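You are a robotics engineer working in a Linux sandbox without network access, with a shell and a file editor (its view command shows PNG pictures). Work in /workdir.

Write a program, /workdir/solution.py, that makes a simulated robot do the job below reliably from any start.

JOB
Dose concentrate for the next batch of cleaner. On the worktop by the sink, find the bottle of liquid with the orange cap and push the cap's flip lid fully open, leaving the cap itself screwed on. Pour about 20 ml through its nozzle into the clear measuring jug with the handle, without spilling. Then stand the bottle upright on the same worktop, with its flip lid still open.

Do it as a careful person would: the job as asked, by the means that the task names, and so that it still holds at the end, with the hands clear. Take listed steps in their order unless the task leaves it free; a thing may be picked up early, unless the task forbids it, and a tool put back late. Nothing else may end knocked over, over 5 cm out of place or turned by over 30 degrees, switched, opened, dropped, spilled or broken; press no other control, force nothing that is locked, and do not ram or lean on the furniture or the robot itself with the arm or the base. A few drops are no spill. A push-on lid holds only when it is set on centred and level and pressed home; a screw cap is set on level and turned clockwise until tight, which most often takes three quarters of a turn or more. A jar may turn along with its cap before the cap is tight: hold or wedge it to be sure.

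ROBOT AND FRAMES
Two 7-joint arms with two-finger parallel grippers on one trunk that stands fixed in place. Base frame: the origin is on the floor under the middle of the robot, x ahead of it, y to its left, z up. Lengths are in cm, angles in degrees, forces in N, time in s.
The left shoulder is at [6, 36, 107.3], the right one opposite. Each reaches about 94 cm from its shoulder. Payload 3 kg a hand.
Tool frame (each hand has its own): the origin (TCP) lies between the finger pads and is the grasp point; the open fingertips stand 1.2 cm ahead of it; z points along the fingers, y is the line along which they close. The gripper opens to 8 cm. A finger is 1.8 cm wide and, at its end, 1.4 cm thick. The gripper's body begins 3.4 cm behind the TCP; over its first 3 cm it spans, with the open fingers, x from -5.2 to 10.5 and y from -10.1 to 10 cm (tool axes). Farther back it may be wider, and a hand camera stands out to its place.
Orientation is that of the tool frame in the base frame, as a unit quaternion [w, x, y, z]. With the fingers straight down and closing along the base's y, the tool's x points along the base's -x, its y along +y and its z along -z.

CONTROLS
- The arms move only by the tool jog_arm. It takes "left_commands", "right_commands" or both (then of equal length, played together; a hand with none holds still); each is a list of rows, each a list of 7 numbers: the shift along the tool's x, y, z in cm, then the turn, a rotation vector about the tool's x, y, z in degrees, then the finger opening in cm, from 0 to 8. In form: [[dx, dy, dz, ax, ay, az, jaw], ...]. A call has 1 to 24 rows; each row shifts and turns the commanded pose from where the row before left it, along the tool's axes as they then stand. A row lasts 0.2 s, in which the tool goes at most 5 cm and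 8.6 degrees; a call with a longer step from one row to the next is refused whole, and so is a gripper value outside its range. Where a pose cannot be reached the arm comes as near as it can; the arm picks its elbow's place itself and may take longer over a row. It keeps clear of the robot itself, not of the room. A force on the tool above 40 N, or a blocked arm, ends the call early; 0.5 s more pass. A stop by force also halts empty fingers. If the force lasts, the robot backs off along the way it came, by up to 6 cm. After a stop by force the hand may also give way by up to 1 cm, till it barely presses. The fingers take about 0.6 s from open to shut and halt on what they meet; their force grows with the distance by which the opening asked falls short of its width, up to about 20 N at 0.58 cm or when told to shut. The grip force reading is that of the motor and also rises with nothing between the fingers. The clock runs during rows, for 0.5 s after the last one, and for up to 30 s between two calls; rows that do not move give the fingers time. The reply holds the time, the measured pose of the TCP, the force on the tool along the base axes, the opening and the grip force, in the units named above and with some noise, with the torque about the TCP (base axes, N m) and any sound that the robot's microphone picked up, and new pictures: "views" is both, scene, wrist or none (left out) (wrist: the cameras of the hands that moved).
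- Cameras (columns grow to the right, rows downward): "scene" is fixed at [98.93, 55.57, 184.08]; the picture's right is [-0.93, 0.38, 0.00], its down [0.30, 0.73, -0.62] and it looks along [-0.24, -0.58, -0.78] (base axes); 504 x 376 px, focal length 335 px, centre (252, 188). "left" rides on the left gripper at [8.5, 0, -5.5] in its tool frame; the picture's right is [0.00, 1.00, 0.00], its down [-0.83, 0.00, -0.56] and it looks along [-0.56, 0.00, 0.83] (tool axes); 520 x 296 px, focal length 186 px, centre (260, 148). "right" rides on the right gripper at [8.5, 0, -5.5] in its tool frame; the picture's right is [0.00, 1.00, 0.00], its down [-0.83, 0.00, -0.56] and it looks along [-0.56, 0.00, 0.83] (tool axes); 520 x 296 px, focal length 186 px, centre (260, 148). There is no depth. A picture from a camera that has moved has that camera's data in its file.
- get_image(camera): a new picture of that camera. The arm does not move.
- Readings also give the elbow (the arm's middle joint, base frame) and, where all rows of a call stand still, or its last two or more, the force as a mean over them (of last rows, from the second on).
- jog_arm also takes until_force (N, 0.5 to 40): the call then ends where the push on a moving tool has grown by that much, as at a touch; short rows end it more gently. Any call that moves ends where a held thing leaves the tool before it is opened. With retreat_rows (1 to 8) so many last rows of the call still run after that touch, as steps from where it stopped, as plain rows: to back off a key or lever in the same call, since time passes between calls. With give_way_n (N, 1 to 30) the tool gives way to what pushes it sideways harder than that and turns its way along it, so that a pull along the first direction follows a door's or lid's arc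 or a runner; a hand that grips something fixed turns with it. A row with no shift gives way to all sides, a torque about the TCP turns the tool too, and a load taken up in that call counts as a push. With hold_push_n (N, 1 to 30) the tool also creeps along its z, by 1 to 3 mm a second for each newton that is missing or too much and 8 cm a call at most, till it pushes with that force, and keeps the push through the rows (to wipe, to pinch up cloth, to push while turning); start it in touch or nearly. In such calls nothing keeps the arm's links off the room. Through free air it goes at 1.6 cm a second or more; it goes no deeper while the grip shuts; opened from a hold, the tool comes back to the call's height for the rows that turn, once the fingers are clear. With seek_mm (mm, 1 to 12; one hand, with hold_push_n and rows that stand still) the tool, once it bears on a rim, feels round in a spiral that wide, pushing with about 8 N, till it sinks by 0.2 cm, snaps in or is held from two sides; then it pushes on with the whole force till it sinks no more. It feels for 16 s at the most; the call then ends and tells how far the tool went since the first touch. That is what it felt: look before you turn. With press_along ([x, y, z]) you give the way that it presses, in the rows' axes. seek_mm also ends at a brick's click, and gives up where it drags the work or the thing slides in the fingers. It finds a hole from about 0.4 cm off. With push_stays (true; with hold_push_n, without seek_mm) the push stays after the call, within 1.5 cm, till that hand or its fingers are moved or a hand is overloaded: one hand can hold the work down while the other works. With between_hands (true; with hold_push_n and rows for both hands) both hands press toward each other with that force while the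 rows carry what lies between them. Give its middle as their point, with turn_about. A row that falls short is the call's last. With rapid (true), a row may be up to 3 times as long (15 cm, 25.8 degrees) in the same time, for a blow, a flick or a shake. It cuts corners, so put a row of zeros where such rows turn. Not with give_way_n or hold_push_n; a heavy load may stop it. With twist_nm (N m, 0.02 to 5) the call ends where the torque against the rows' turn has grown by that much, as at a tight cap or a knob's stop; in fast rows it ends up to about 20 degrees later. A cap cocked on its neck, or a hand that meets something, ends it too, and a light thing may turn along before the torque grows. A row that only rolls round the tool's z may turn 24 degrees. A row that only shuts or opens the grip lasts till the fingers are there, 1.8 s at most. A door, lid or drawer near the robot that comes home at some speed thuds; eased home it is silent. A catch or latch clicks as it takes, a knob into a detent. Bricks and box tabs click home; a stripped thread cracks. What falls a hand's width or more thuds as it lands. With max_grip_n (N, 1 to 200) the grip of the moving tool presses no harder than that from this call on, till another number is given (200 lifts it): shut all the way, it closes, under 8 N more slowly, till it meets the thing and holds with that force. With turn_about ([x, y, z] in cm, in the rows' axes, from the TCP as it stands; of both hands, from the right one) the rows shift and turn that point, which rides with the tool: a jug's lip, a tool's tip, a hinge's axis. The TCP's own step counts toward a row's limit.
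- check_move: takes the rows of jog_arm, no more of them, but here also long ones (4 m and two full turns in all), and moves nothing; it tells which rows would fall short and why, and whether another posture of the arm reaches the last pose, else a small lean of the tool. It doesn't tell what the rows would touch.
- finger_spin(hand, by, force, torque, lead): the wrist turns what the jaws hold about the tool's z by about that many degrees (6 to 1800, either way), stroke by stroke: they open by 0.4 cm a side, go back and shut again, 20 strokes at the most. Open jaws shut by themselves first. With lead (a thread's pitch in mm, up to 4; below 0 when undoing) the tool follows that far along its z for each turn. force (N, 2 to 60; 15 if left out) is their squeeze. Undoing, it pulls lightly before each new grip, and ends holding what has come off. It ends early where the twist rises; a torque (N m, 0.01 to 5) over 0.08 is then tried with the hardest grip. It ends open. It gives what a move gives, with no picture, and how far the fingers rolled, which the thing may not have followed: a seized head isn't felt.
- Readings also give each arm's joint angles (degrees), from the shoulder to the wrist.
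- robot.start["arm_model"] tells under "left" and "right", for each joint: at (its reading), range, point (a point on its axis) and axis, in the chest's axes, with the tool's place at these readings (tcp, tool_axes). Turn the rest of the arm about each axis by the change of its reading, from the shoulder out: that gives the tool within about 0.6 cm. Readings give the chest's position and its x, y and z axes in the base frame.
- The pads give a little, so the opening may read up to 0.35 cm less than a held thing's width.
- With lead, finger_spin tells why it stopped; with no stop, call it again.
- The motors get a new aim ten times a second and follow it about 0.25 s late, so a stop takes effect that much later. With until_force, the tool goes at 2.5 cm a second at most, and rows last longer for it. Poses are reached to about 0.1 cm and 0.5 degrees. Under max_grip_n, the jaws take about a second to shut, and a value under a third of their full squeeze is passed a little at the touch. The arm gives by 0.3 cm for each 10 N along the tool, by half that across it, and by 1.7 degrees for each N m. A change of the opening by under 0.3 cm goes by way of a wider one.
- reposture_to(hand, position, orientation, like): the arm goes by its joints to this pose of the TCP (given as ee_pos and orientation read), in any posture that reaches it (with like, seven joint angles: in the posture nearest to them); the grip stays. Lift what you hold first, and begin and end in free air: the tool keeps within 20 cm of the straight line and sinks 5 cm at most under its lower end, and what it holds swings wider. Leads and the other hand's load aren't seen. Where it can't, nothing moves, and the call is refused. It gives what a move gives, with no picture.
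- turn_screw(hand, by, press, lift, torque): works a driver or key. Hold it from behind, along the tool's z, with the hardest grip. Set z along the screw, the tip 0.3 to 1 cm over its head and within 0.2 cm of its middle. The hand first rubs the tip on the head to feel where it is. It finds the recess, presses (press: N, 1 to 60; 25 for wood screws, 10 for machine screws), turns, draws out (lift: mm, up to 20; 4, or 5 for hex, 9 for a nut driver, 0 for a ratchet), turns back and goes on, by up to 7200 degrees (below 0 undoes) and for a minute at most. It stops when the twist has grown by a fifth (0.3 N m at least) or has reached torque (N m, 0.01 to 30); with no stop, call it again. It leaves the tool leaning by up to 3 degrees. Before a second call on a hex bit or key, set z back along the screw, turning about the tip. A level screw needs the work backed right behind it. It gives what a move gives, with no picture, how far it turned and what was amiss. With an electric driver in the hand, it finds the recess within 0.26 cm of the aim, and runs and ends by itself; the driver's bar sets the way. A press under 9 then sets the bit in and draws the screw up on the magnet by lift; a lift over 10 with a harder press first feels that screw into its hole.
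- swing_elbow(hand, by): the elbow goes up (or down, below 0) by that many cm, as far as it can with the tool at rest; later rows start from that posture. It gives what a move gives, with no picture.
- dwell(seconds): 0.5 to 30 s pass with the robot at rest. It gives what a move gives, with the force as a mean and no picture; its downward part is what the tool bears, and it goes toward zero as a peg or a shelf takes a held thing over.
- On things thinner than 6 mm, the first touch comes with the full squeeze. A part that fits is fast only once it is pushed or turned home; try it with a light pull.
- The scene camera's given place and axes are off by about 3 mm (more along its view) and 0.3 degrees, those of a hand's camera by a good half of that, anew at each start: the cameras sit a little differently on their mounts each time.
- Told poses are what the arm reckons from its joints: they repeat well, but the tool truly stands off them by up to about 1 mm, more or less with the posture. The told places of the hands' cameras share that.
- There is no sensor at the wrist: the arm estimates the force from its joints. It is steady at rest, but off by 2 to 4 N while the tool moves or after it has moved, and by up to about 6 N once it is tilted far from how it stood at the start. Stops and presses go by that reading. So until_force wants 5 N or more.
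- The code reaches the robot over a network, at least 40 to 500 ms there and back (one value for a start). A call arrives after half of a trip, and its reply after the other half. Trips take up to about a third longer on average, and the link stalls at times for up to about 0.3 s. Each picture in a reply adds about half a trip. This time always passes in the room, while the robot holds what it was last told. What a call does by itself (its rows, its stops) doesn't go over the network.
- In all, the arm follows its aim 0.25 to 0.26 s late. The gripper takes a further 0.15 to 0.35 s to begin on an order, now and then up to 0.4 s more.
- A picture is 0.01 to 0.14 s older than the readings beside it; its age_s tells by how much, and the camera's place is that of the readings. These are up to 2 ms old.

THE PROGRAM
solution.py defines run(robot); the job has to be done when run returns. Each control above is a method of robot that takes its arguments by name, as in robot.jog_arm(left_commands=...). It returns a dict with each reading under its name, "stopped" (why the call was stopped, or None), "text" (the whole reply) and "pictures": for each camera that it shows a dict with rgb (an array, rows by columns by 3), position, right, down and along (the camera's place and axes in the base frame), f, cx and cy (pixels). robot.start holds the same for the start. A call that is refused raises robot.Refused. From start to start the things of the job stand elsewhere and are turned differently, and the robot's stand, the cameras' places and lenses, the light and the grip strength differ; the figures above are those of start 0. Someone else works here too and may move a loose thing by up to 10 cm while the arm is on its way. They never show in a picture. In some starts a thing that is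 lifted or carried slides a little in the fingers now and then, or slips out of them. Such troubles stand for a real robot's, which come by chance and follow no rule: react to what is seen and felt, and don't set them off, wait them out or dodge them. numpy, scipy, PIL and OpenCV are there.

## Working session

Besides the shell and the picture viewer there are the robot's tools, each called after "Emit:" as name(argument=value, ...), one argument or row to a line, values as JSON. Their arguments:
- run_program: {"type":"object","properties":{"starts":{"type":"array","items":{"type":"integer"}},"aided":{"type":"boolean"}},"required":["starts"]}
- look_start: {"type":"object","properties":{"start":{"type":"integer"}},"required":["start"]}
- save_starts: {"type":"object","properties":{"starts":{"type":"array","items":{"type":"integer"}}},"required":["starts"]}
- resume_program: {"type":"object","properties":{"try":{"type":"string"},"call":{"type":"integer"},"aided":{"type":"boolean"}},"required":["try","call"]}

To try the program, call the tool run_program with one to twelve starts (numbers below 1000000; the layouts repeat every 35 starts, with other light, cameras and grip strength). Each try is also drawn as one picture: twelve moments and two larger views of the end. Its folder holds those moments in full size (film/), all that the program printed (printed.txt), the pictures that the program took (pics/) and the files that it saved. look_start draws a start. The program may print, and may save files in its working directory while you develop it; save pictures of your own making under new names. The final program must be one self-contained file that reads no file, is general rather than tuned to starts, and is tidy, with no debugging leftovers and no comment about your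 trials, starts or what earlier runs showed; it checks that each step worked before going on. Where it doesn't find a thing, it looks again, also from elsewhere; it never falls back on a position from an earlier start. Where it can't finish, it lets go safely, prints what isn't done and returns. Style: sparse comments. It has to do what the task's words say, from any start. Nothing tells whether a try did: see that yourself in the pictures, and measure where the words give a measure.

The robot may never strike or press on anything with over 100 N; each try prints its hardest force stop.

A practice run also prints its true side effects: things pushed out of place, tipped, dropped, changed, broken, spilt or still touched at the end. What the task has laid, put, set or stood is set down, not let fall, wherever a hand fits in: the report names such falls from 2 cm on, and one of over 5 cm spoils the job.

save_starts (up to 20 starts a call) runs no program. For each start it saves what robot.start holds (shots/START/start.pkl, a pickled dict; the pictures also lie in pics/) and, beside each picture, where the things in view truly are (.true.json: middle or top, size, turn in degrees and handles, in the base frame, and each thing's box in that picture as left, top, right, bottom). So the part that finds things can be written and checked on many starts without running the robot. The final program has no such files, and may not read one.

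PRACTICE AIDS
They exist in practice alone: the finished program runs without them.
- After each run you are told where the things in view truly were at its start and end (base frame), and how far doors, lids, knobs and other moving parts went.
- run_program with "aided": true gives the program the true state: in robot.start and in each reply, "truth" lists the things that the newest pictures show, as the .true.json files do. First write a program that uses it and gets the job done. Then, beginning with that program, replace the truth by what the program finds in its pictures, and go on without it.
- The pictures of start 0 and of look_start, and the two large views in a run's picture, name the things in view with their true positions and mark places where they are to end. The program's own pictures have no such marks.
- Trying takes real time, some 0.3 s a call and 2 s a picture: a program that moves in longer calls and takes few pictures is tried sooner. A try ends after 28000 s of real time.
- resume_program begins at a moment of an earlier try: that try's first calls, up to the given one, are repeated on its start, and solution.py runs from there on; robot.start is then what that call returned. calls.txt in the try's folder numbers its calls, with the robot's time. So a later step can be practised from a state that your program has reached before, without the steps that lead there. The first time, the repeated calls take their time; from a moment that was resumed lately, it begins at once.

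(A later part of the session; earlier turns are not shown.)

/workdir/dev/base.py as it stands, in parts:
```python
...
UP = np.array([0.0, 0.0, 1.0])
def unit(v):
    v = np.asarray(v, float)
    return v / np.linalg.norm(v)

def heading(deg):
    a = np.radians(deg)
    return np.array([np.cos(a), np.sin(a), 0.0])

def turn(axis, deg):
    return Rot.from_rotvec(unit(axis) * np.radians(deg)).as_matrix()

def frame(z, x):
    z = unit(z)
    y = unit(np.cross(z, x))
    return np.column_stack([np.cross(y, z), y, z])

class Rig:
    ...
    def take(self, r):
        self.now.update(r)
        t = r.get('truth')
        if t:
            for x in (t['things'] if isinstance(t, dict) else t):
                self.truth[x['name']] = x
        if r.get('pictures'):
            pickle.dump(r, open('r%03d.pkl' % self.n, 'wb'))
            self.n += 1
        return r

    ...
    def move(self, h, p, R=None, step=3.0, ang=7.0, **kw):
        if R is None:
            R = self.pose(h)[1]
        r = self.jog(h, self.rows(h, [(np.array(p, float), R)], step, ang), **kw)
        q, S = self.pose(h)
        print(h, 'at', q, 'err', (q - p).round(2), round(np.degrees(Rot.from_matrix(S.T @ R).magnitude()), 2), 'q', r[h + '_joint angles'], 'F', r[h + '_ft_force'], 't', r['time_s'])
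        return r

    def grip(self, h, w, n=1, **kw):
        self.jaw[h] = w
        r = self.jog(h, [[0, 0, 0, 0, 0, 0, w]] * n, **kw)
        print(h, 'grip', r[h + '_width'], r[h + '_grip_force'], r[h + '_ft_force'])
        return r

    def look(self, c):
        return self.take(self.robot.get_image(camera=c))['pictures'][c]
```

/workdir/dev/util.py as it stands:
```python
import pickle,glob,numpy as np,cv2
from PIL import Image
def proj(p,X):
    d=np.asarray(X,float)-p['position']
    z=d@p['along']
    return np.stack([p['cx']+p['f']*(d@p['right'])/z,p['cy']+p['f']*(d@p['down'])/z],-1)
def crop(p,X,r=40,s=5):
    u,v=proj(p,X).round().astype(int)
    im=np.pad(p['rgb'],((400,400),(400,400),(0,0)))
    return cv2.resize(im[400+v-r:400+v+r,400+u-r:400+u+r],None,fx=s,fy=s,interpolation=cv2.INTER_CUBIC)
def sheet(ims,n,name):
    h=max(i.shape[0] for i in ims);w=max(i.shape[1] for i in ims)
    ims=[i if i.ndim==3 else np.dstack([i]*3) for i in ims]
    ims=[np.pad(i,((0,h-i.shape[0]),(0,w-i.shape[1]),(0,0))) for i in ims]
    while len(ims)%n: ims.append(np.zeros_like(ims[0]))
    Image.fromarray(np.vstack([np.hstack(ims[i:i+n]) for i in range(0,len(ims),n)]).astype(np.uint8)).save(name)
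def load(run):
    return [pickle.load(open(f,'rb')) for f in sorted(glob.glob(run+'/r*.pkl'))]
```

View /workdir/pics/m.png

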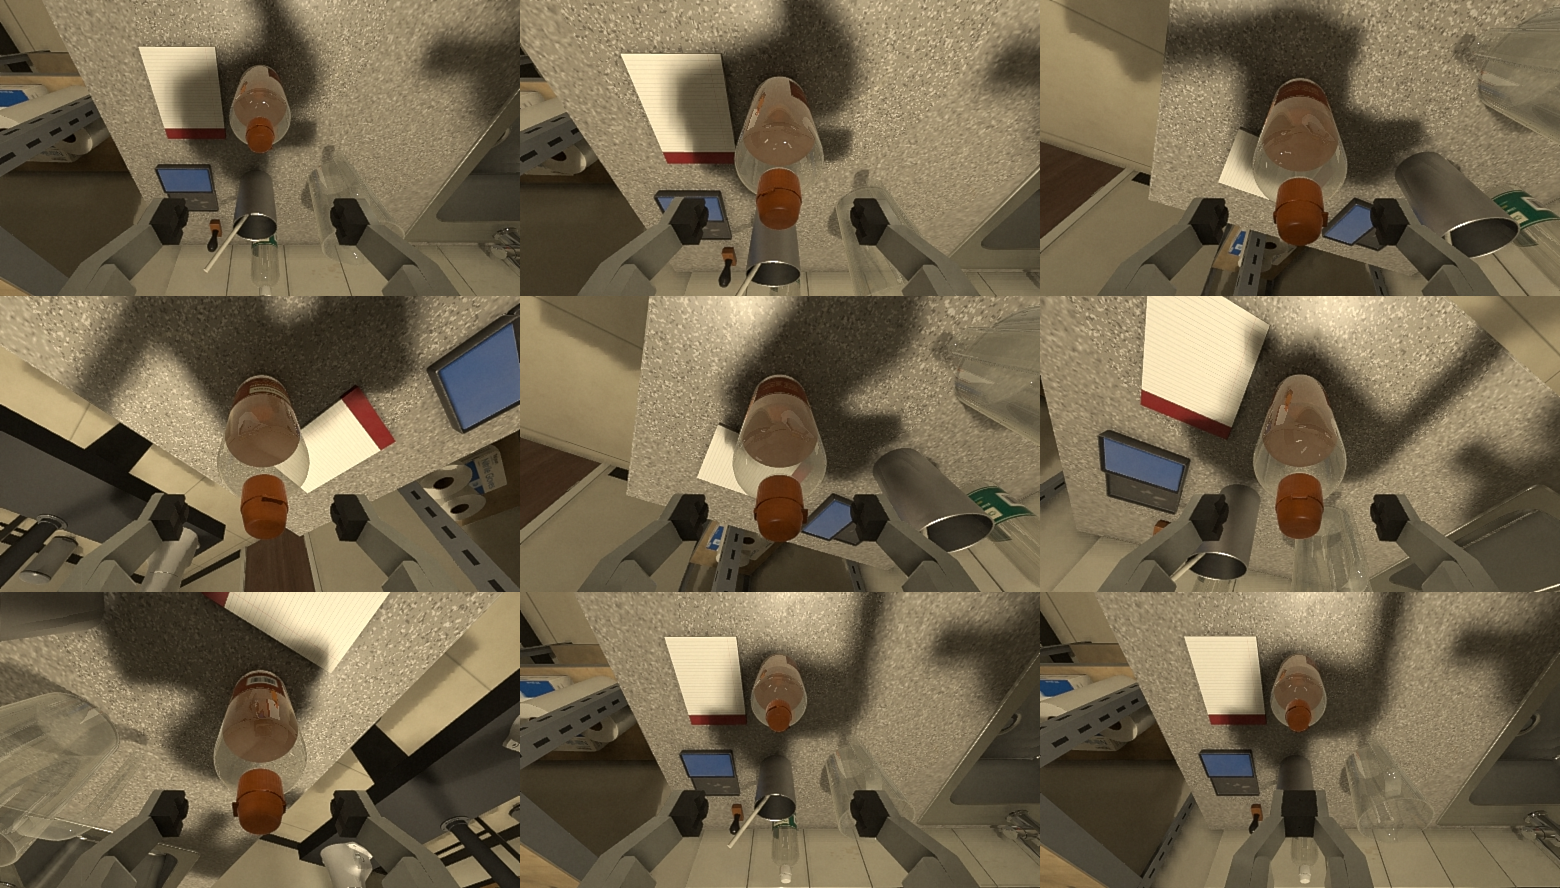

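View /workdir/pics/z.png

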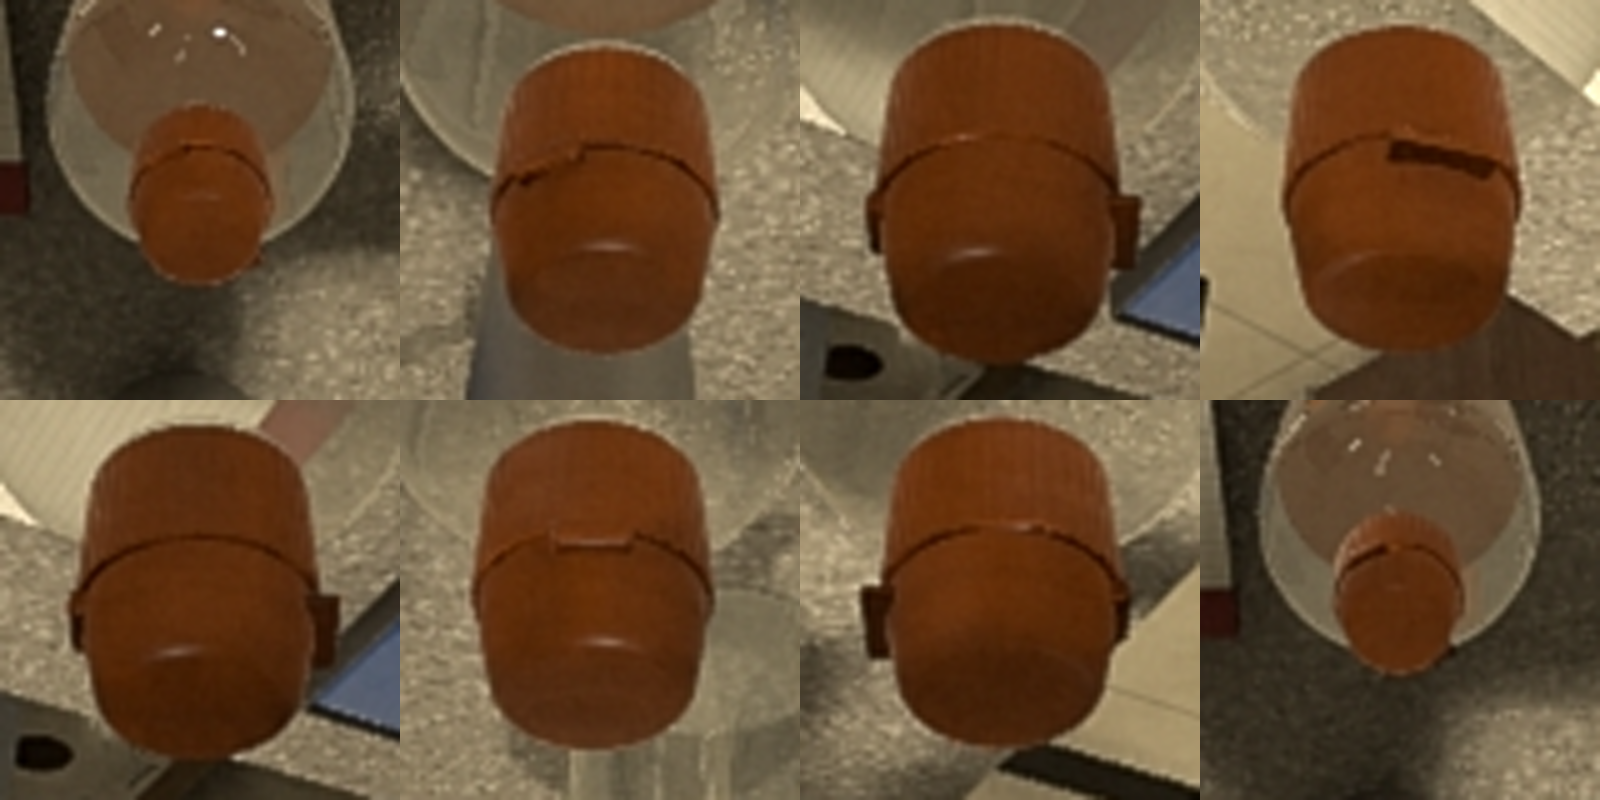

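View /workdir/runs/002_start0/film.png

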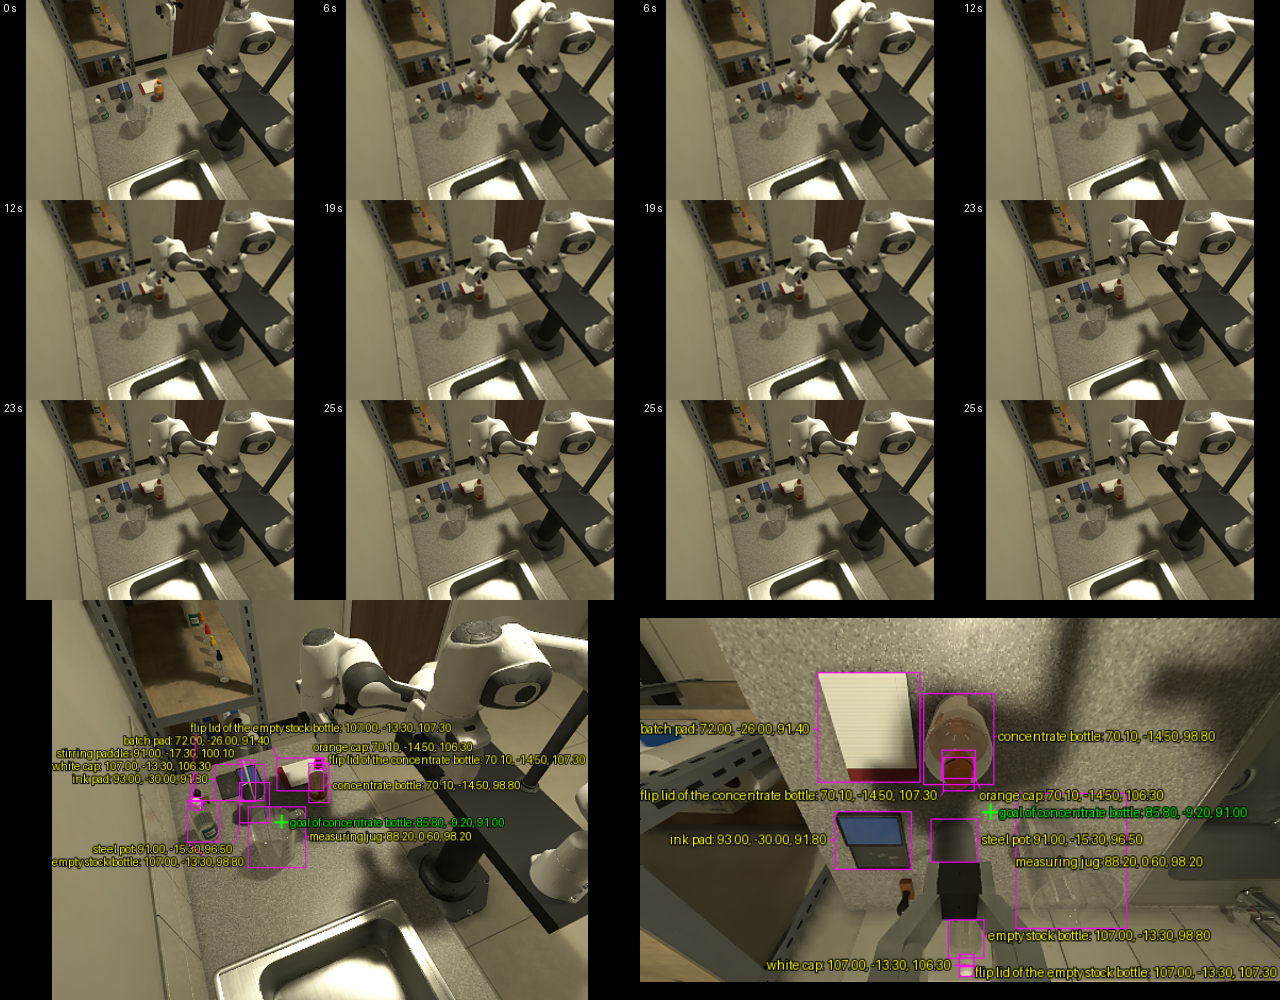

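```bash
cd /workdir/dev; cat > kin.py <<'E'
from base import *
from scipy.optimize import least_squares
S=pickle.load(open('/workdir/shots/0/start.pkl','rb'))
def fk(h,q):
    m=S['arm_model'][h]
    R=np.eye(3);t=np.zeros(3);pts=[];axs=[]
    for i in range(7):
        p=np.array(m['point'][i]);a=unit(m['axis'][i])
        pts.append(R@p+t);axs.append(R@a)
        Q=turn(a,q[i]-m['at'][i])
        t=t+R@(p-Q@p);R=R@Q
    o=np.array([0,0,107.3])
    return R@np.array(m['tcp'])+t+o,R@np.array(m['tool_axes']).T,np.array(pts)+o,np.array(axs)
def ik(h,p,R,q0,elz=None):
    rg=np.array(S['arm_model'][h]['range'])
    def f(q):
        P,Q,pts,_=fk(h,q)
        r=[*(P-p),*(Rot.from_matrix(Q@R.T).as_rotvec()*30),*((q-q0)*0.001)]
        if elz is not None:r.append((pts[3][2]-elz)*0.05)
        return r
    r=least_squares(f,np.clip(q0,rg[:,0]+1,rg[:,1]-1),bounds=(rg[:,0],rg[:,1]))
    return r.x,np.linalg.norm(r.fun[:6])
if __name__=='__main__':
    np.set_printoptions(precision=1,suppress=True,linewidth=200)
    print(fk('right',[68.4, 80.8, -107.5, 81.7, 83.2, 108.5, 46.1])[:2])
    for B in ([70,-14.5,100.5],[89.3,-17.4,100.5],[80,-5,100.5],[62,-5,104]):
        for a in (0,20,40,60,80,100):
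            R=frame(heading(a),UP)
            q,e=ik('right',np.array(B),R,np.array([-30,70,80,80,0,30,80.]),116)
            _,_,pts,ax=fk('right',q)
            print(B,a,q,round(e,2),'elbow',pts[3],'wrist',pts[5],'ax6',ax[5])
E
python3 kin.py
```

```text
(array([ 70.1, -14.6, 107.2]), array([[-0.5,  0.9,  0. ],
       [ 0.9,  0.5,  0. ],
       [ 0. ,  0. , -1. ]]))
[70, -14.5, 100.5] 0 [ 97.2  99.  -86.1 110.1 164.   11.7 115.1] 3.53 elbow [ 10.2  -4.1 101.8] wrist [ 49.5  -4.9 100.1] ax6 [0.1 0.4 0.9]
[70, -14.5, 100.5] 20 [-53.7  99.   84.1 123.3 -11.5 -33.   90.5] 10.04 elbow [ 31.  -56.2 101.5] wrist [ 51.8 -22.9 100. ] ax6 [-0.  0.  1.]
[70, -14.5, 100.5] 40 [-54.6  99.   84.2 128.5  -9.1 -33.   88.1] 0.77 elbow [ 30.7 -56.6 101.5] wrist [ 48.9 -21.8 100.8] ax6 [ 0. -0.  1.]
[70, -14.5, 100.5] 60 [-58.1  72.4  83.2 115.9  83.7  14.3  19. ] 0.0 elbow [ 29.  -57.5 115.9] wrist [ 57.2 -31.  108.8] ax6 [ 0.8 -0.5  0.3]
[70, -14.5, 100.5] 80 [-56.6  70.8  76.8 111.5  43.3  34.6  55.6] 0.0 elbow [ 29.5 -57.  115.9] wrist [ 59.3 -33.6 105.5] ax6 [ 0.6 -0.1  0.8]
[70, -14.5, 100.5] 100 [-47.3  68.7  68.   94.5  32.9  63.5  65.1] 0.0 elbow [ 32.3 -53.3 115.9] wrist [ 65.7 -36.3 104.2] ax6 [0.4 0.1 0.9]
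[89.3, -17.4, 100.5] 0 [ 20.9  99.  117.8   6.  -40.8 -28.5 103.7] 1.71 elbow [ 33.1 -17.9 106.2] wrist [70.2 -7.7 98.1] ax6 [0.  0.2 1. ]
[89.3, -17.4, 100.5] 20 [-26.2  99.   90.1  79.5 -11.2 -33.   92.8] 0.32 elbow [ 37.6 -42.4 102.4] wrist [ 67.  -16.4 100.1] ax6 [-0.  0.  1.]
[89.3, -17.4, 100.5] 40 [-28.9  67.7  63.5  73.2 101.7  17.5  17.7] 0.0 elbow [ 36.4 -44.3 115.9] wrist [ 71.7 -28.7 108.9] ax6 [ 0.6 -0.7  0.3]
[89.3, -17.4, 100.5] 60 [-25.4  65.6  51.7  69.4  70.1  38.9  52.5] 0.0 elbow [ 36.7 -43.4 115.7] wrist [ 72.9 -31.8 105.9] ax6 [ 0.5 -0.3  0.8]
[89.3, -17.4, 100.5] 80 [-5.6 72.8 15.2 38.2 79.5 76.5 69.7] 0.09 elbow [ 38.6 -37.  109. ] wrist [ 77.5 -36.3 103.6] ax6 [ 0.3 -0.1  0.9]
[89.3, -17.4, 100.5] 100 [-16.7  93.9  87.3  26.8   0.6  83.9  85.3] 5.36 elbow [ 38.5 -37.1 104.8] wrist [ 77.7 -38.5 101.7] ax6 [0.1 0.  1. ]
[80, -5, 100.5] 0 [ 45.4  97.3 -85.7  16.  164.  -33.  106.1] 4.02 elbow [ 33.8 -19.5 102.7] wrist [63.   6.3 97.5] ax6 [0.  0.3 1. ]
[80, -5, 100.5] 20 [-21.3  99.   89.1  85.2 -11.4 -33.   93. ] 7.33 elbow [ 38.1 -39.6 102.2] wrist [62.1 -8.7 99.9] ax6 [-0.  0.  1.]
[80, -5, 100.5] 40 [-28.   88.5  75.4  96.3 -25.4 -31.5 119. ] 0.04 elbow [ 37.7 -43.8 106.1] wrist [ 59.2 -12.4  96.3] ax6 [-0.3  0.4  0.9]
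[80, -5, 100.5] 60 [-31.4  69.8  72.3  88.4  81.2  18.4  29.1] 0.0 elbow [ 36.1 -45.2 115.9] wrist [ 65.9 -20.8 108.2] ax6 [ 0.8 -0.4  0.5]
[80, -5, 100.5] 80 [-27.   67.3  61.3  80.3  54.6  43.2  57.1] 0.0 elbow [ 36.6 -43.5 115.8] wrist [ 69.1 -24.1 105.3] ax6 [ 0.5 -0.1  0.8]
[80, -5, 100.5] 100 [ 0.8 65.6 14.7 50.7 76.6 87.  65.2] 0.02 elbow [ 38.  -33.5 113.1] wrist [ 75.7 -26.8 104.2] ax6 [0.4 0.1 0.9]
[62, -5, 104] 0 [110.8  99.  -86.4 112.1 164.    1.5 115.7] 0.35 elbow [  2.7  -4.  101.8] wrist [ 41.3   3.1 100.5] ax6 [0.  0.4 0.9]
[62, -5, 104] 20 [-41.4  46.3  80.  128.   20.7 -33.  119. ] 15.95 elbow [ 29.3 -45.7 128.1] wrist [ 46.1 -14.1 111.8] ax6 [-0.1  0.6  0.8]
[62, -5, 104] 40 [-50.   99.   87.9 134.   -3.1 -33.   83.2] 6.52 elbow [ 32.4 -54.6 102.1] wrist [ 44.6 -17.3 104.1] ax6 [ 0.1 -0.1  1. ]
[62, -5, 104] 60 [-50.4  84.6  78.1 133.7 -30.8 -26.1 119. ] 0.04 elbow [ 32.4 -55.2 108.6] wrist [ 45.  -19.1  99.8] ax6 [-0.4  0.2  0.9]
[62, -5, 104] 80 [-55.2  73.5  87.2 124.4  54.2  16.9  46.9] 0.0 elbow [ 30.1 -56.3 115.9] wrist [ 52.1 -24.3 110. ] ax6 [ 0.7 -0.1  0.7]
[62, -5, 104] 100 [-51.4  71.7  80.5 113.6  30.7  43.6  66.9] 0.0 elbow [ 31.3 -54.7 116. ] wrist [ 57.6 -26.8 107.4] ax6 [0.4 0.1 0.9]
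```

```bash
cd /workdir/dev; cat > k2.py <<'E'
from kin import *
np.set_printoptions(precision=0,suppress=True,linewidth=200)
for elz in (120,130):
  for B in ([70,-14.5,100.5],[89.3,-17.4,100.5],[80,-5,100.5]):
    for a in (-10,10,30,50,70,90):
        R=frame(heading(a),UP)
        q,e=ik('right',np.array(B),R,np.array([-20,50,50,90,130,40,-10.]),elz)
        _,_,pts,ax=fk('right',q)
        print(B,a,q,round(e,2),'elbow',pts[3],'wrist',pts[5],'ax6',ax[5]*10)
print('pour')
for J in ([64,6.7],[66,-4],[91,13],[91,18],[80.5,24.7],[90.7,1.2]):
    for a in (0,20,40,60):
      for t in (0,60,110):
        R=turn(heading(a),-t)@frame(heading(a),UP)
        p=np.array([*J,113])-7*heading(a+90)
        q,e=ik('right',p,R,np.array([-20,50,50,90,130,40,-10.-t]),125)
        _,_,pts,ax=fk('right',q)
        if t!=60:print(J,a,t,q,round(e,2),'elbow',pts[3],'wrist',pts[5])
E
python3 k2.py
```

```text
[70, -14.5, 100.5] -10 [-52.  99.  82. 128. 164.  87. -89.] 2.02 elbow [ 32. -55. 101.] wrist [ 48. -20.  99.] ax6 [  1.  -0. -10.]
[70, -14.5, 100.5] 10 [-60.  99.  82. 126. 164.  57. -87.] 1.79 elbow [ 29. -59. 101.] wrist [ 51. -27.  99.] ax6 [  1.  -0. -10.]
[70, -14.5, 100.5] 30 [-57.  63.  77. 120. 159.  35. -45.] 0.0 elbow [ 29. -56. 120.] wrist [ 55. -30. 107.] ax6 [ 4. -6. -7.]
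[70, -14.5, 100.5] 50 [-56.  63.  79. 115. 118.  21.  -6.] 0.0 elbow [ 29. -56. 120.] wrist [ 57. -31. 109.] ax6 [ 8. -6. -1.]
[70, -14.5, 100.5] 70 [-56.  62.  75. 114.  70.  30.  37.] 0.0 elbow [ 29. -55. 120.] wrist [ 58. -32. 108.] ax6 [ 7. -3.  6.]
[70, -14.5, 100.5] 90 [-48.  60.  65. 103.  49.  55.  55.] 0.0 elbow [ 31. -53. 120.] wrist [ 63. -35. 106.] ax6 [ 6. -0.  8.]
[89.3, -17.4, 100.5] -10 [-34.  99.  88.  83. 164.  59. -84.] 2.63 elbow [ 36. -47. 102.] wrist [ 68. -23.  99.] ax6 [  1.  -1. -10.]
[89.3, -17.4, 100.5] 10 [-37.  99.  91.  77. 164.  30. -83.] 1.3 elbow [ 36. -48. 102.] wrist [ 71. -30. 100.] ax6 [  1.  -1. -10.]
[89.3, -17.4, 100.5] 30 [-20.  56.  44.  75. 137.  25.   3.] 0.0 elbow [ 36. -41. 120.] wrist [ 71. -27. 109.] ax6 [ 5. -9.  1.]
[89.3, -17.4, 100.5] 50 [-16.  55.  34.  74. 102.  40.  40.] 0.0 elbow [ 36. -40. 120.] wrist [ 72. -30. 107.] ax6 [ 6. -5.  6.]
[89.3, -17.4, 100.5] 70 [  1.  60.   1.  59. 100.  71.  60.] 0.02 elbow [ 37. -35. 116.] wrist [ 75. -34. 105.] ax6 [ 5. -2.  9.]
[89.3, -17.4, 100.5] 90 [-16.  94.  86.  27.   3.  77.  85.] 2.37 elbow [ 39. -37. 105.] wrist [ 78. -38. 102.] ax6 [ 1. -0. 10.]
[80, -5, 100.5] -10 [-28.  99.  86.  98. 164.  80. -86.] 3.14 elbow [ 37. -44. 102.] wrist [ 58. -10.  99.] ax6 [  1.  -1. -10.]
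[80, -5, 100.5] 10 [-36.  99.  87.  97. 164.  52. -84.] 2.22 elbow [ 36. -47. 102.] wrist [ 61. -17.  99.] ax6 [  1.  -1. -10.]
[80, -5, 100.5] 30 [-27.  59.  61.  92. 162.  31. -34.] 0.0 elbow [ 35. -43. 120.] wrist [ 65. -20. 108.] ax6 [ 4. -7. -6.]
[80, -5, 100.5] 50 [-26.  59.  62.  88. 116.  23.   8.] 0.0 elbow [ 35. -42. 120.] wrist [ 66. -20. 109.] ax6 [ 8. -6.  1.]
[80, -5, 100.5] 70 [-23.  57.  53.  85.  80.  40.  43.] 0.0 elbow [ 36. -41. 120.] wrist [ 67. -22. 107.] ax6 [ 7. -3.  7.]
[80, -5, 100.5] 90 [ 5. 55.  6. 68. 90. 80. 57.] 0.01 elbow [ 36. -32. 119.] wrist [ 73. -26. 105.] ax6 [ 5. -0.  8.]
[70, -14.5, 100.5] -10 [-52.  99.  82. 128. 164.  87. -89.] 2.02 elbow [ 32. -55. 101.] wrist [ 48. -20.  99.] ax6 [  1.  -0. -10.]
[70, -14.5, 100.5] 10 [-60.  99.  82. 126. 164.  57. -87.] 1.79 elbow [ 29. -59. 101.] wrist [ 51. -27.  99.] ax6 [  1.  -0. -10.]
[70, -14.5, 100.5] 30 [-46.  38.  63. 123. 158.  44. -18.] 0.0 elbow [ 27. -47. 130.] wrist [ 53. -27. 109.] ax6 [ 5. -8. -3.]
[70, -14.5, 100.5] 50 [-44.  37.  59. 119. 123.  42.  10.] 0.0 elbow [ 27. -47. 130.] wrist [ 55. -29. 109.] ax6 [ 8. -6.  2.]
[70, -14.5, 100.5] 70 [-34.  34.  43. 113.  96.  58.  33.] 0.0 elbow [ 28. -44. 130.] wrist [ 58. -32. 108.] ax6 [ 8. -3.  6.]
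[70, -14.5, 100.5] 90 [ -4.  35.   6. 100.  88.  87.  45.] 0.0 elbow [ 31. -37. 128.] wrist [ 64. -35. 107.] ax6 [ 7. -0.  7.]
[89.3, -17.4, 100.5] -10 [-34.  99.  88.  83. 164.  59. -84.] 2.63 elbow [ 36. -47. 102.] wrist [ 68. -23.  99.] ax6 [  1.  -1. -10.]
[89.3, -17.4, 100.5] 10 [-37.  99.  91.  77. 164.  30. -83.] 1.3 elbow [ 36. -48. 102.] wrist [ 71. -30. 100.] ax6 [  1.  -1. -10.]
[89.3, -17.4, 100.5] 30 [ 11.  45.  -1.  80. 148.  40.  26.] 0.02 elbow [ 34. -31. 124.] wrist [ 69. -24. 108.] ax6 [ 4. -8.  4.]
[89.3, -17.4, 100.5] 50 [  7.  49.  -1.  76. 121.  54.  45.] 0.03 elbow [ 35. -33. 122.] wrist [ 71. -29. 107.] ax6 [ 5. -5.  7.]
[89.3, -17.4, 100.5] 70 [  2.  60.  -1.  59. 101.  72.  60.] 0.07 elbow [ 37. -35. 116.] wrist [ 75. -34. 105.] ax6 [ 5. -2.  9.]
[89.3, -17.4, 100.5] 90 [-16.  93.  84.  27.   5.  77.  84.] 2.37 elbow [ 39. -37. 105.] wrist [ 78. -38. 102.] ax6 [ 1. -0. 10.]
[80, -5, 100.5] -10 [-28.  99.  86.  98. 164.  80. -86.] 3.14 elbow [ 37. -44. 102.] wrist [ 58. -10.  99.] ax6 [  1.  -1. -10.]
[80, -5, 100.5] 10 [-36.  99.  87.  97. 164.  52. -84.] 2.22 elbow [ 36. -47. 102.] wrist [ 61. -17.  99.] ax6 [  1.  -1. -10.]
[80, -5, 100.5] 30 [ -6.  41.  32.  94. 164.  38.  -8.] 0.04 elbow [ 32. -34. 127.] wrist [ 63. -16. 109.] ax6 [ 5. -9. -1.]
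[80, -5, 100.5] 50 [ 15.  38.   3.  94. 135.  50.  30.] 0.01 elbow [ 31. -29. 127.] wrist [ 63. -18. 108.] ax6 [ 7. -6.  5.]
[80, -5, 100.5] 70 [ 12.  43.   1.  86. 112.  65.  46.] 0.01 elbow [ 33. -30. 125.] wrist [ 67. -22. 107.] ax6 [ 7. -2.  7.]
[80, -5, 100.5] 90 [ 9. 55.  0. 68. 94. 82. 57.] 0.04 elbow [ 36. -31. 119.] wrist [ 73. -26. 105.] ax6 [ 5. -0.  8.]
pour
[64, 6.7] 0 0 [-34.  99.  93. 126. 164.  93. -98.] 5.42 elbow [ 37. -46. 103.] wrist [ 43.  -8. 107.]
[64, 6.7] 0 110 [ -34.   99.   93.  126.  164.   93. -208.] 5.42 elbow [ 37. -46. 103.] wrist [ 43.  -8. 107.]
[64, 6.7] 20 0 [105.  97. -97. 112. 164.  27. 112.] 0.37 elbow [  5.  -3. 104.] wrist [ 44.   1. 110.]
[64, 6.7] 20 110 [105.  97. -97. 112. 164.  27.   2.] 0.37 elbow [  5.  -3. 104.] wrist [ 44.   1. 110.]
[64, 6.7] 40 0 [-21.  23.  55. 108. 164.  30.  -5.] 0.09 elbow [ 24. -36. 134.] wrist [ 53. -13. 122.]
[64, 6.7] 40 110 [ -21.   23.   55.  108.  164.   30. -115.] 0.09 elbow [ 24. -36. 134.] wrist [ 53. -13. 122.]
[64, 6.7] 60 0 [-33.  53.  81.  98. 117.  12.   9.] 0.0 elbow [ 32. -43. 125.] wrist [ 59. -14. 122.]
[64, 6.7] 60 110 [ -33.   53.   81.   98.  117.   12. -101.] 0.0 elbow [ 32. -43. 125.] wrist [ 59. -14. 122.]
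[66, -4] 0 0 [-52.  99.  91. 134. 164.  82. -95.] 6.11 elbow [ 32. -56. 102.] wrist [ 45. -19. 106.]
[66, -4] 0 110 [ -52.   99.   91.  134.  164.   82. -205.] 6.11 elbow [ 32. -56. 102.] wrist [ 45. -19. 106.]
[66, -4] 20 0 [102.  88. -97. 123. 164.  41. 101.] 1.93 elbow [  7.  -3. 109.] wrist [ 46.  -9. 113.]
[66, -4] 20 110 [102.  88. -97. 123. 164.  41.  -9.] 1.93 elbow [  7.  -3. 109.] wrist [ 46.  -9. 113.]
[66, -4] 40 0 [-53.  55.  86. 109. 161.  18. -36.] 0.0 elbow [ 28. -52. 125.] wrist [ 58. -27. 120.]
[66, -4] 40 110 [ -53.   55.   86.  109.  161.   18. -146.] 0.0 elbow [ 28. -52. 125.] wrist [ 58. -27. 120.]
[66, -4] 60 0 [-48.  55.  85. 107.  95.  15.  28.] 0.0 elbow [ 30. -50. 125.] wrist [ 58. -23. 121.]
[66, -4] 60 110 [-48.  55.  85. 107.  95.  15. -82.] 0.0 elbow [ 30. -50. 125.] wrist [ 58. -23. 121.]
[91, 13] 0 0 [  15.   93.  117.   25.  164.   38. -103.] 0.64 elbow [ 35. -20. 109.] wrist [ 70.  -3. 111.]
[91, 13] 0 110 [  18.   91.  114.   19.  164.   36. -209.] 1.0 elbow [ 34. -19. 110.] wrist [ 70.  -3. 111.]
[91, 13] 20 0 [  16.   99.  142.   21.  164.   14. -127.] 4.07 elbow [ 36. -22. 109.] wrist [ 72.  -8. 108.]
[91, 13] 20 110 [  11.   93.  115.   21.  164.   13. -209.] 4.63 elbow [ 36. -22. 109.] wrist [ 73.  -9. 109.]
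[91, 13] 40 0 [ 42.  83. -80.  26. 164.  25.  94.] 5.63 elbow [ 35. -21. 110.] wrist [ 69.  -2. 112.]
[91, 13] 40 110 [ 42.  83. -80.  26. 164.  25. -16.] 5.63 elbow [ 35. -21. 110.] wrist [ 69.  -2. 112.]
[91, 13] 60 0 [10. 85. 86. 27.  1. 22. 96.] 7.92 elbow [ 36. -23. 109.] wrist [ 72.  -7. 112.]
[91, 13] 60 110 [ 10.  85.  86.  27.   1.  22. -14.] 7.92 elbow [ 36. -23. 109.] wrist [ 72.  -7. 112.]
[91, 18] 0 0 [  18.   93.  116.   26.  164.   42. -102.] 3.04 elbow [ 34. -19. 109.] wrist [ 68.   1. 111.]
[91, 18] 0 110 [  19.   93.  113.   24.  164.   41. -209.] 3.13 elbow [ 34. -19. 109.] wrist [ 68.   1. 111.]
[91, 18] 20 0 [  17.   99.  136.   25.  164.   19. -122.] 5.95 elbow [ 35. -21. 108.] wrist [ 71.  -4. 108.]
[91, 18] 20 110 [  14.   94.  115.   23.  164.   18. -209.] 6.31 elbow [ 35. -21. 109.] wrist [ 71.  -5. 109.]
[91, 18] 40 0 [ 45.  84. -81.  26. 164.  23.  96.] 8.07 elbow [ 34. -19. 109.] wrist [ 67.   1. 112.]
[91, 18] 40 110 [ 45.  84. -81.  26. 164.  23. -14.] 8.07 elbow [ 34. -19. 109.] wrist [ 67.   1. 112.]
[91, 18] 60 0 [13. 85. 86. 27.  0. 19. 96.] 10.08 elbow [ 35. -21. 109.] wrist [ 70.  -3. 111.]
[91, 18] 60 110 [ 13.  85.  86.  27.   0.  19. -14.] 10.08 elbow [ 35. -21. 109.] wrist [ 70.  -3. 111.]
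[80.5, 24.7] 0 0 [  15.   99.  114.   51.  164.   62. -104.] 0.06 elbow [ 35. -21. 106.] wrist [ 60.   9. 111.]
[80.5, 24.7] 0 110 [  17.   97.  111.   46.  164.   60. -209.] 1.4 elbow [ 34. -19. 107.] wrist [ 60.  10. 110.]
[80.5, 24.7] 20 0 [  24.   94.  125.   19.  164.   22. -110.] 0.2 elbow [ 32. -17. 110.] wrist [ 66.   3. 110.]
[80.5, 24.7] 20 110 [  27.   90.  115.   11.  164.   18. -209.] 1.27 elbow [ 31. -15. 111.] wrist [ 66.   3. 111.]
[80.5, 24.7] 40 0 [ 54.  87. -91.  26. 164.  14. 106.] 3.43 elbow [ 31. -15. 109.] wrist [ 61.  10. 111.]
[80.5, 24.7] 40 110 [ 54.  87. -91.  26. 164.  14.  -4.] 3.43 elbow [ 31. -15. 109.] wrist [ 61.  10. 111.]
[80.5, 24.7] 60 0 [20. 85. 83. 27.  1. 13. 97.] 4.56 elbow [ 33. -17. 109.] wrist [ 65.   5. 112.]
[80.5, 24.7] 60 110 [ 20.  85.  83.  27.   1.  13. -13.] 4.56 elbow [ 33. -17. 109.] wrist [ 65.   5. 112.]
[90.7, 1.2] 0 0 [  18.   90.  164.    6.  121.   20. -106.] 3.09 elbow [ 35. -24. 115.] wrist [ 73. -13. 111.]
[90.7, 1.2] 0 110 [  16.   88.  115.    6.  164.   21. -209.] 3.16 elbow [ 34. -20. 112.] wrist [ 73. -14. 111.]
[90.7, 1.2] 20 0 [ 41.  81. -74.  29. 160.   7.  93.] 0.29 elbow [ 35. -21. 110.] wrist [ 70.  -4. 113.]
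[90.7, 1.2] 20 110 [ 41.  81. -74.  29. 160.   7. -17.] 0.29 elbow [ 35. -21. 110.] wrist [ 70.  -4. 113.]
[90.7, 1.2] 40 0 [ 6. 82. 76. 28. 11.  7. 95.] 0.5 elbow [ 37. -25. 110.] wrist [ 73. -11. 112.]
[90.7, 1.2] 40 110 [  6.  82.  76.  28.  11.   7. -15.] 0.5 elbow [ 37. -25. 110.] wrist [ 73. -11. 112.]
[90.7, 1.2] 60 0 [ 1. 85. 86. 27.  2. 30. 95.] 3.66 elbow [ 37. -27. 109.] wrist [ 75. -16. 112.]
[90.7, 1.2] 60 110 [  1.  85.  86.  27.   2.  30. -15.] 3.66 elbow [ 37. -27. 109.] wrist [ 75. -16. 112.]
```

```bash
cd /workdir; cat >> dev/base.py <<'E'

def aim(eye, target, xhint):
    """Tool pose that puts the hand camera at eye, looking at target."""
    a = unit(np.array(target, float) - eye)
    C = frame(a, xhint)
    R = C @ turn([0, 1, 0], 34.3)
    return np.array(eye, float) - R @ [8.5, 0, -5.5], R
E
cat > dev/e2.py <<'E'

def run(robot):
    g = Rig(robot)
    lid = g.truth['flip lid of the concentrate bottle']
    c = np.array(lid['centre'])
    a = 45
    R = frame(heading(a), UP)
    b = np.array([c[0], c[1], 99.0])
    p = b - 10 * heading(a) + 16 * UP
    q = Rot.from_matrix(R).as_quat()[[3, 0, 1, 2]]
    r = g.take(robot.reposture_to(hand='right', position=p.tolist(), orientation=q.tolist(), like=[-50, 40, 70, 120, 125, 30, 0]))
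    print(r['text'])
    g.grip('right', 0, views='both')
    # look at the right hand from its left side
    P, S = aim(p + 22 * heading(a + 90) - 3 * heading(a), p - 3 * heading(a), -UP)
    g.move('left', P, S, views='both')
    P, S = aim(p + 15 * heading(a + 90) + 1.2 * heading(a), p + 1.2 * heading(a), -UP)
    g.move('left', P, S, views='wrist')
    g.move('right', p, turn(heading(a), -90) @ R, views='wrist')
    g.look('left')
    P, S = aim(p + 22 * heading(a + 90) - 3 * heading(a), p - 3 * heading(a), -UP)
    g.move('left', P, S, views='wrist')
    g.grip('right', 8, views='wrist')
    g.look('left')
    g.move('right', p, turn(heading(a), 90) @ R)
    g.look('left')
    g.move('right', p, R)
E
cat dev/base.py dev/e2.py > solution.py; cd dev; python3 -c "
from kin import *
np.set_printoptions(precision=1,suppress=True,linewidth=200)
p=np.array([70.1,-14.5,99])-10*heading(45)+16*UP
for x in (-UP,UP):
  P,R=aim(p+22*heading(135),p,x)
  print(P,R[:,2])
  for s in ([15,0,7,85,0,60,22.],[15,0,7,85,0,60,-150.],[-40,40,60,100,-120,30,0.],[-40,60,60,100,0,30,-90.]):
    q,e=ik('left',P,R,np.array(s));print(q,e,fk('left',q)[2][[3,5]].ravel())
"
```

```text
[ 54.1 -12.6 118.9] [ 0.6 -0.6 -0.6]
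[ 25.1   3.5  19.1 121.2 -10.4  -0.2   9. ] 0.0002696001686487392 [ 13.6  29.4 138.4  39.5   3.9 123.4]
[ 50.6   3.3  -5.4 121.4  -0.4  -0.4   0.8] 0.002777817914460605 [ 12.9  28.8 138.4  38.6   3.1 123.3]
[-35.5  43.8  93.2 112.7 -91.6  32.2  57.9] 0.0001925878602470774 [ 28.3  41.8 130.4  45.4   6.6 126.7]
[  3.    4.6  40.2 120.5 -21.5   0.4  18. ] 0.002432925042194242 [ 14.5  30.2 138.3  40.6   4.7 123.7]
[ 54.1 -12.6 111.1] [ 0.6 -0.6  0.6]
[ -5.9  31.3  51.9 126.5 164.   88.1 -18.1] 0.0006062589778557031 [ 27.3  31.7 131.7  40.6   4.7 106.3]
[ -68.8  -99.    93.2  110.9   55.9  -33.  -121. ] 12.359722481300585 [  2.4   4.  101.9  40.8  -4.2 100.7]
[  95.5   30.5  -50.6  126.5 -164.    88.1   16.8] 0.001467665539133846 [ 10.4  14.9 131.9  36.8   1.  106.4]
[ -16.7   99.    84.1   96.5  -81.9  -33.  -209. ] 13.80711587437432 [ 38.1  37.1 101.5  52.3   0.7  97. ]
```

```bash
cd /workdir; cat > dev/e2.py <<'E'

def run(robot):
    g = Rig(robot)
    lid = g.truth['flip lid of the concentrate bottle']
    c = np.array(lid['centre'])
    a = 45
    R = frame(heading(a), UP)
    b = np.array([c[0], c[1], 99.0])
    p = b - 4 * heading(a) + 24 * UP
    q = Rot.from_matrix(R).as_quat()[[3, 0, 1, 2]]
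    r = g.take(robot.reposture_to(hand='right', position=p.tolist(), orientation=q.tolist(), like=[-50, 40, 70, 120, 125, 30, 0]))
    print(r['text'])
    g.grip('right', 0, views='both')
    P, S = aim(p + 26 * heading(a + 90) - 3.4 * heading(a), p - 3.4 * heading(a), -UP)
    g.move('left', P, S, views='both')
    g.move('right', p, turn(heading(a), -90) @ R)
    g.look('left')
    g.move('right', p, turn(heading(a), 90) @ R)
    g.look('left')
    P, S = aim(p + 17 * heading(a + 90) + 1.2 * heading(a), p + 1.2 * heading(a), -UP)
    g.move('left', P, S, views='wrist')
    g.grip('right', 8)
    g.look('left')
E
cat dev/base.py dev/e2.py > solution.py
```

```text
(no output)
```

Emit:
run_program(
  starts=[0],
  aided=true,
)

```text
start 0: the program ran to its end; ended at 21 s after 11 calls; force stops 0; side effects: none; picture: runs/003_start0/film.png
truly, at the start (base frame, cm): flip lid of the concentrate bottle middle [70.1, -14.5, 107.3], turned to -0.0 degrees (shut 0.0, open 150.0); concentrate bottle middle [70.1, -14.5, 98.8], turned 118.0 degrees; measuring jug middle [88.2, 0.6, 98.2], turned -166.0 degrees; right sink unit worktop top [85.8, -9.2, 91.0], turned -90.0 degrees; orange cap middle [70.1, -14.5, 106.3], turned 118.0 degrees; black spray head middle [86.6, -63.0, 117.3], turned -90.0 degrees; black-topped spray bottle middle [86.6, -63.0, 114.4], turned -90.0 degrees; batch pad middle [72.0, -26.0, 91.4], turned -90.0 degrees
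truly, at the end (base frame, cm): flip lid of the concentrate bottle middle [70.1, -14.5, 107.3], turned to -0.0 degrees (shut 0.0, open 150.0); concentrate bottle middle [70.1, -14.5, 98.8], turned 118.0 degrees; measuring jug middle [88.2, 0.6, 98.2], turned -166.0 degrees; right sink unit worktop top [85.8, -9.2, 91.0], turned -90.0 degrees; orange cap middle [70.1, -14.5, 106.3], turned 118.0 degrees; batch pad middle [72.0, -26.0, 91.4], turned -90.0 degrees; stirring paddle middle [91.0, -17.3, 100.1], turned 0.0 degrees; steel pot middle [91.0, -15.3, 96.5], turned 0.0 degrees; ink pad middle [93.0, -30.0, 91.8], turned -90.0 degrees; flip lid of the empty stock bottle middle [107.0, -13.3, 107.3], turned to -0.0 degrees (shut 0.0, open 150.0); white cap middle [107.0, -13.3, 106.3], turned -70.0 degrees
truly, parts that move: flip lid of the concentrate bottle turns from 0 (shut) to 150 (open) degrees: -0 at the start, -0 to -0 on the way, -0 at the end; flip lid of the empty stock bottle turns from 0 (shut) to 150 (open) degrees: -0 at the start, -0 to -0 on the way, -0 at the end
time_s: 3.7
left_ee_pos: [56.52, 15.33, 129.6]
left_orientation: [0.0, 0.0, 1.0, 0.0]
left_ft_force: [-1.9, 0.2, 1.6]
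left_wrist_torque: [0.0, -0.17, 0.02]
left_width: 8.0
left_grip_force: 0.0
left_joint angles: [15.4, -0.1, 6.8, 85.3, 0.0, 94.7, 22.2]
left_elbow: [13.58, 32.9, 138.88]
right_ee_pos: [67.28, -17.34, 123.0]
right_orientation: [-0.27, 0.652, 0.27, 0.655]
right_ft_force: [-2.9, 4.8, -2.9]
right_wrist_torque: [0.51, 0.02, -0.56]
right_width: 8.0
right_grip_force: 0.0
right_joint angles: [-80.3, 31.4, 104.5, 118.4, 122.3, 18.9, 24.6]
right_elbow: [16.43, -49.1, 135.31]
chest position: [-0.0, -0.02, 107.3]
chest axes: [[1.0, 0.0, 0.0], [0.0, 1.0, 0.0], [0.0, 0.0, 1.0]]
right grip 0.0 15.3 [-2.9, 4.2, -1.8]
left at [ 53.03  -7.92 126.98] err [-0.05  0.03  0.06] 0.24 q [31.1, -7.9, 12.6, 121.9, 13.6, 10.1, -12.9] F [2.7, -2.7, -1.1] t 8.2
right at [ 67.29 -17.35 123.03] err [ 0.02 -0.02  0.03] 0.12 q [-97.8, 13.9, 114.3, 121.4, 122.3, 32.6, -51.2] F [-2.9, 4.4, -0.1] t 11.5
right at [ 67.29 -17.34 122.99] err [ 0.02 -0.01 -0.01] 0.4 q [-68.6, 55.2, 103.5, 109.6, 143.6, 0.6, 73.6] F [-3.5, 5.6, -1.1] t 18.1
left at [ 62.74 -11.09 126.96] err [ 0.04 -0.03  0.04] 0.19 q [29.5, 8.8, 11.3, 101.9, 11.2, 14.3, -14.8] F [0.9, -4.0, -0.9] t 19.6
right grip 8.0 0.1 [-3.5, 5.6, 0.4]
```

```bash
cd /workdir/dev; cat >> util.py <<'E'
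from scipy.spatial.transform import Rotation as Rot
def pose(r,h):
    w,x,y,z=r[h+'_orientation']
    return np.array(r[h+'_ee_pos'],float),Rot.from_quat([x,y,z,w]).as_matrix()
def plane(p,o,ex,ey,xr,yr,s,grid=1):
    xs=np.arange(xr[0],xr[1],1/s);ys=np.arange(yr[1],yr[0],-1/s)
    X=np.asarray(o)+xs[None,:,None]*np.asarray(ex)+ys[:,None,None]*np.asarray(ey)
    uv=proj(p,X).astype(np.float32)-0.5
    im=cv2.remap(p['rgb'],uv[...,0],uv[...,1],cv2.INTER_CUBIC)
    if grid:
        for x in np.arange(np.ceil(xr[0]/grid)*grid,xr[1],grid):
            for y in np.arange(np.ceil(yr[0]/grid)*grid,yr[1],grid):
                cv2.circle(im,(int(round((x-xr[0])*s)),int(round((yr[1]-y)*s))),2 if (abs(x)<1e-6 or abs(y)<1e-6) else 1,(255,0,0) if (abs(x)<1e-6 or abs(y)<1e-6) else (0,255,255),-1)
    return im
E
python3 -c "
from util import *
rs=[r for r in load('../runs/003_start0')[1:] if 'left' in r['pictures']]
ims=[]
for i,r in enumerate(rs):
    p,R=pose(r,'right')
    ims.append(plane(r['pictures']['left'],p,R[:,2],R[:,0] if i==0 else R[:,1],(-16,4),(-12,13),26))
ims.append(rs[0]['pictures']['scene']['rgb'])
sheet(ims,3,'../pics/m.png')
"
```

```text
Traceback (most recent call last):
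  File "<string>", line 6, in <module>
    p,R=pose(r,'right')
        ~~~~^^^^^^^^^^^
  File "/workdir/dev/util.py", line 21, in pose
    w,x,y,z=r[h+'_orientation']
            ~^^^^^^^^^^^^^^^^^^
KeyError: 'right_orientation'
```

View /workdir/pics/m.png

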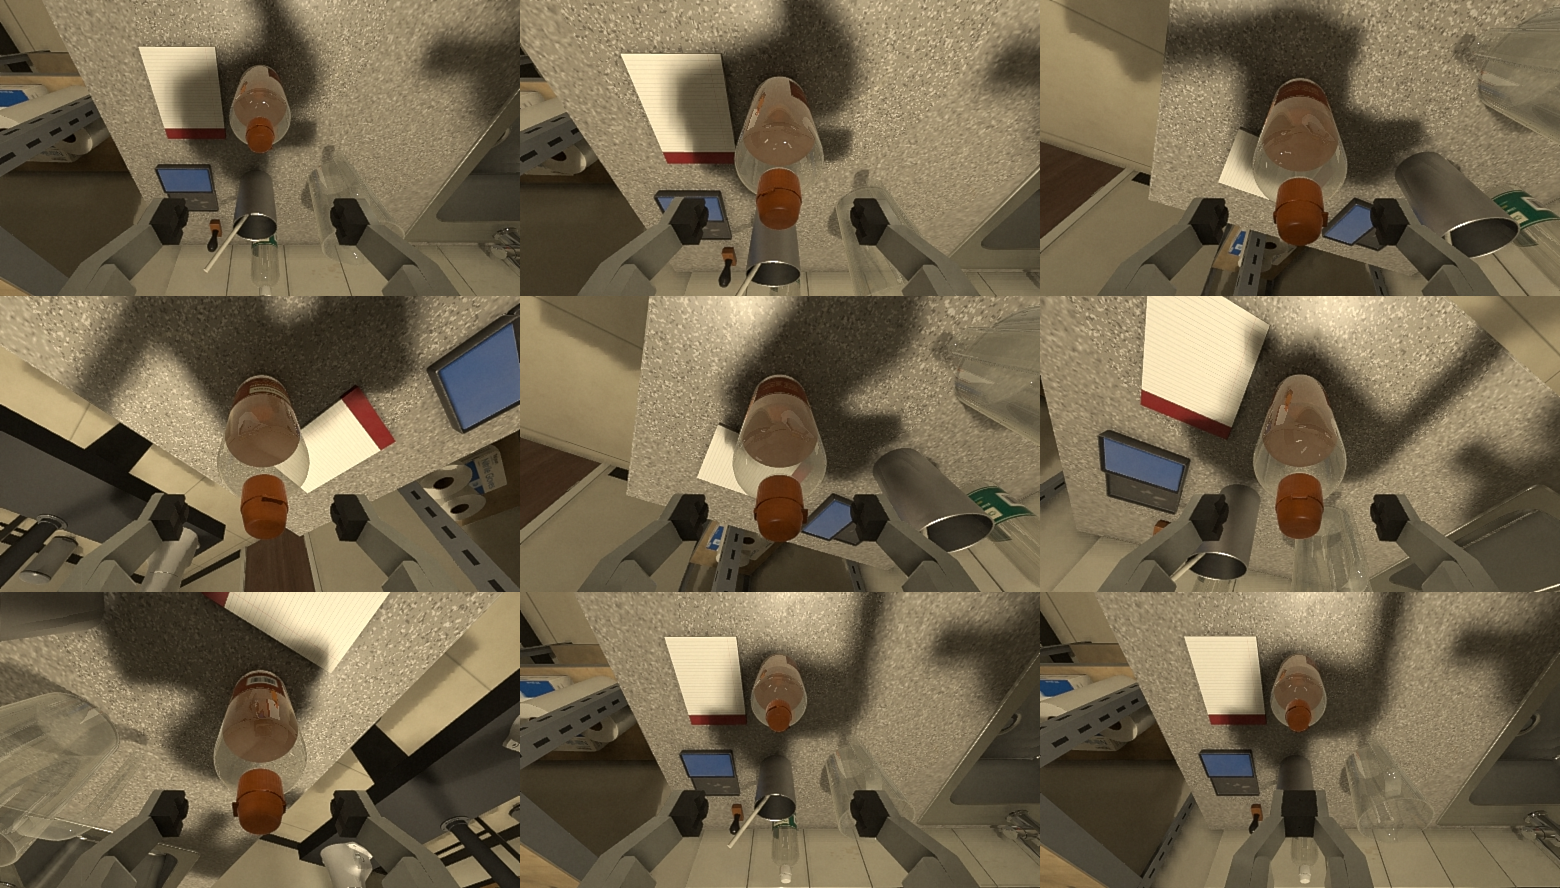

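```bash
cd /workdir/dev; sed -i "s/pickle.dump(r, open/pickle.dump(dict(self.now), open/" base.py; python3 -c "
from util import *
from base import *
rs=[r for r in load('../runs/003_start0')[1:] if 'left' in r['pictures']]
print(rs[1].keys(),rs[1]['text'])
ims=[]
p,R0=pose(rs[0],'right')
for i,r in enumerate(rs):
    R=turn(heading(45),[0,-90,90,90,90][i])@R0
    ims.append(plane(r['pictures']['left'],p,R[:,2],R[:,0] if i==0 else R[:,1],(-16,4),(-12,13),26))
ims.append(rs[0]['pictures']['scene']['rgb'])
sheet(ims,3,'../pics/m.png')
"
```

```text
dict_keys(['stopped', 'text', 'taken', 'truth', 'pictures']) taken
```

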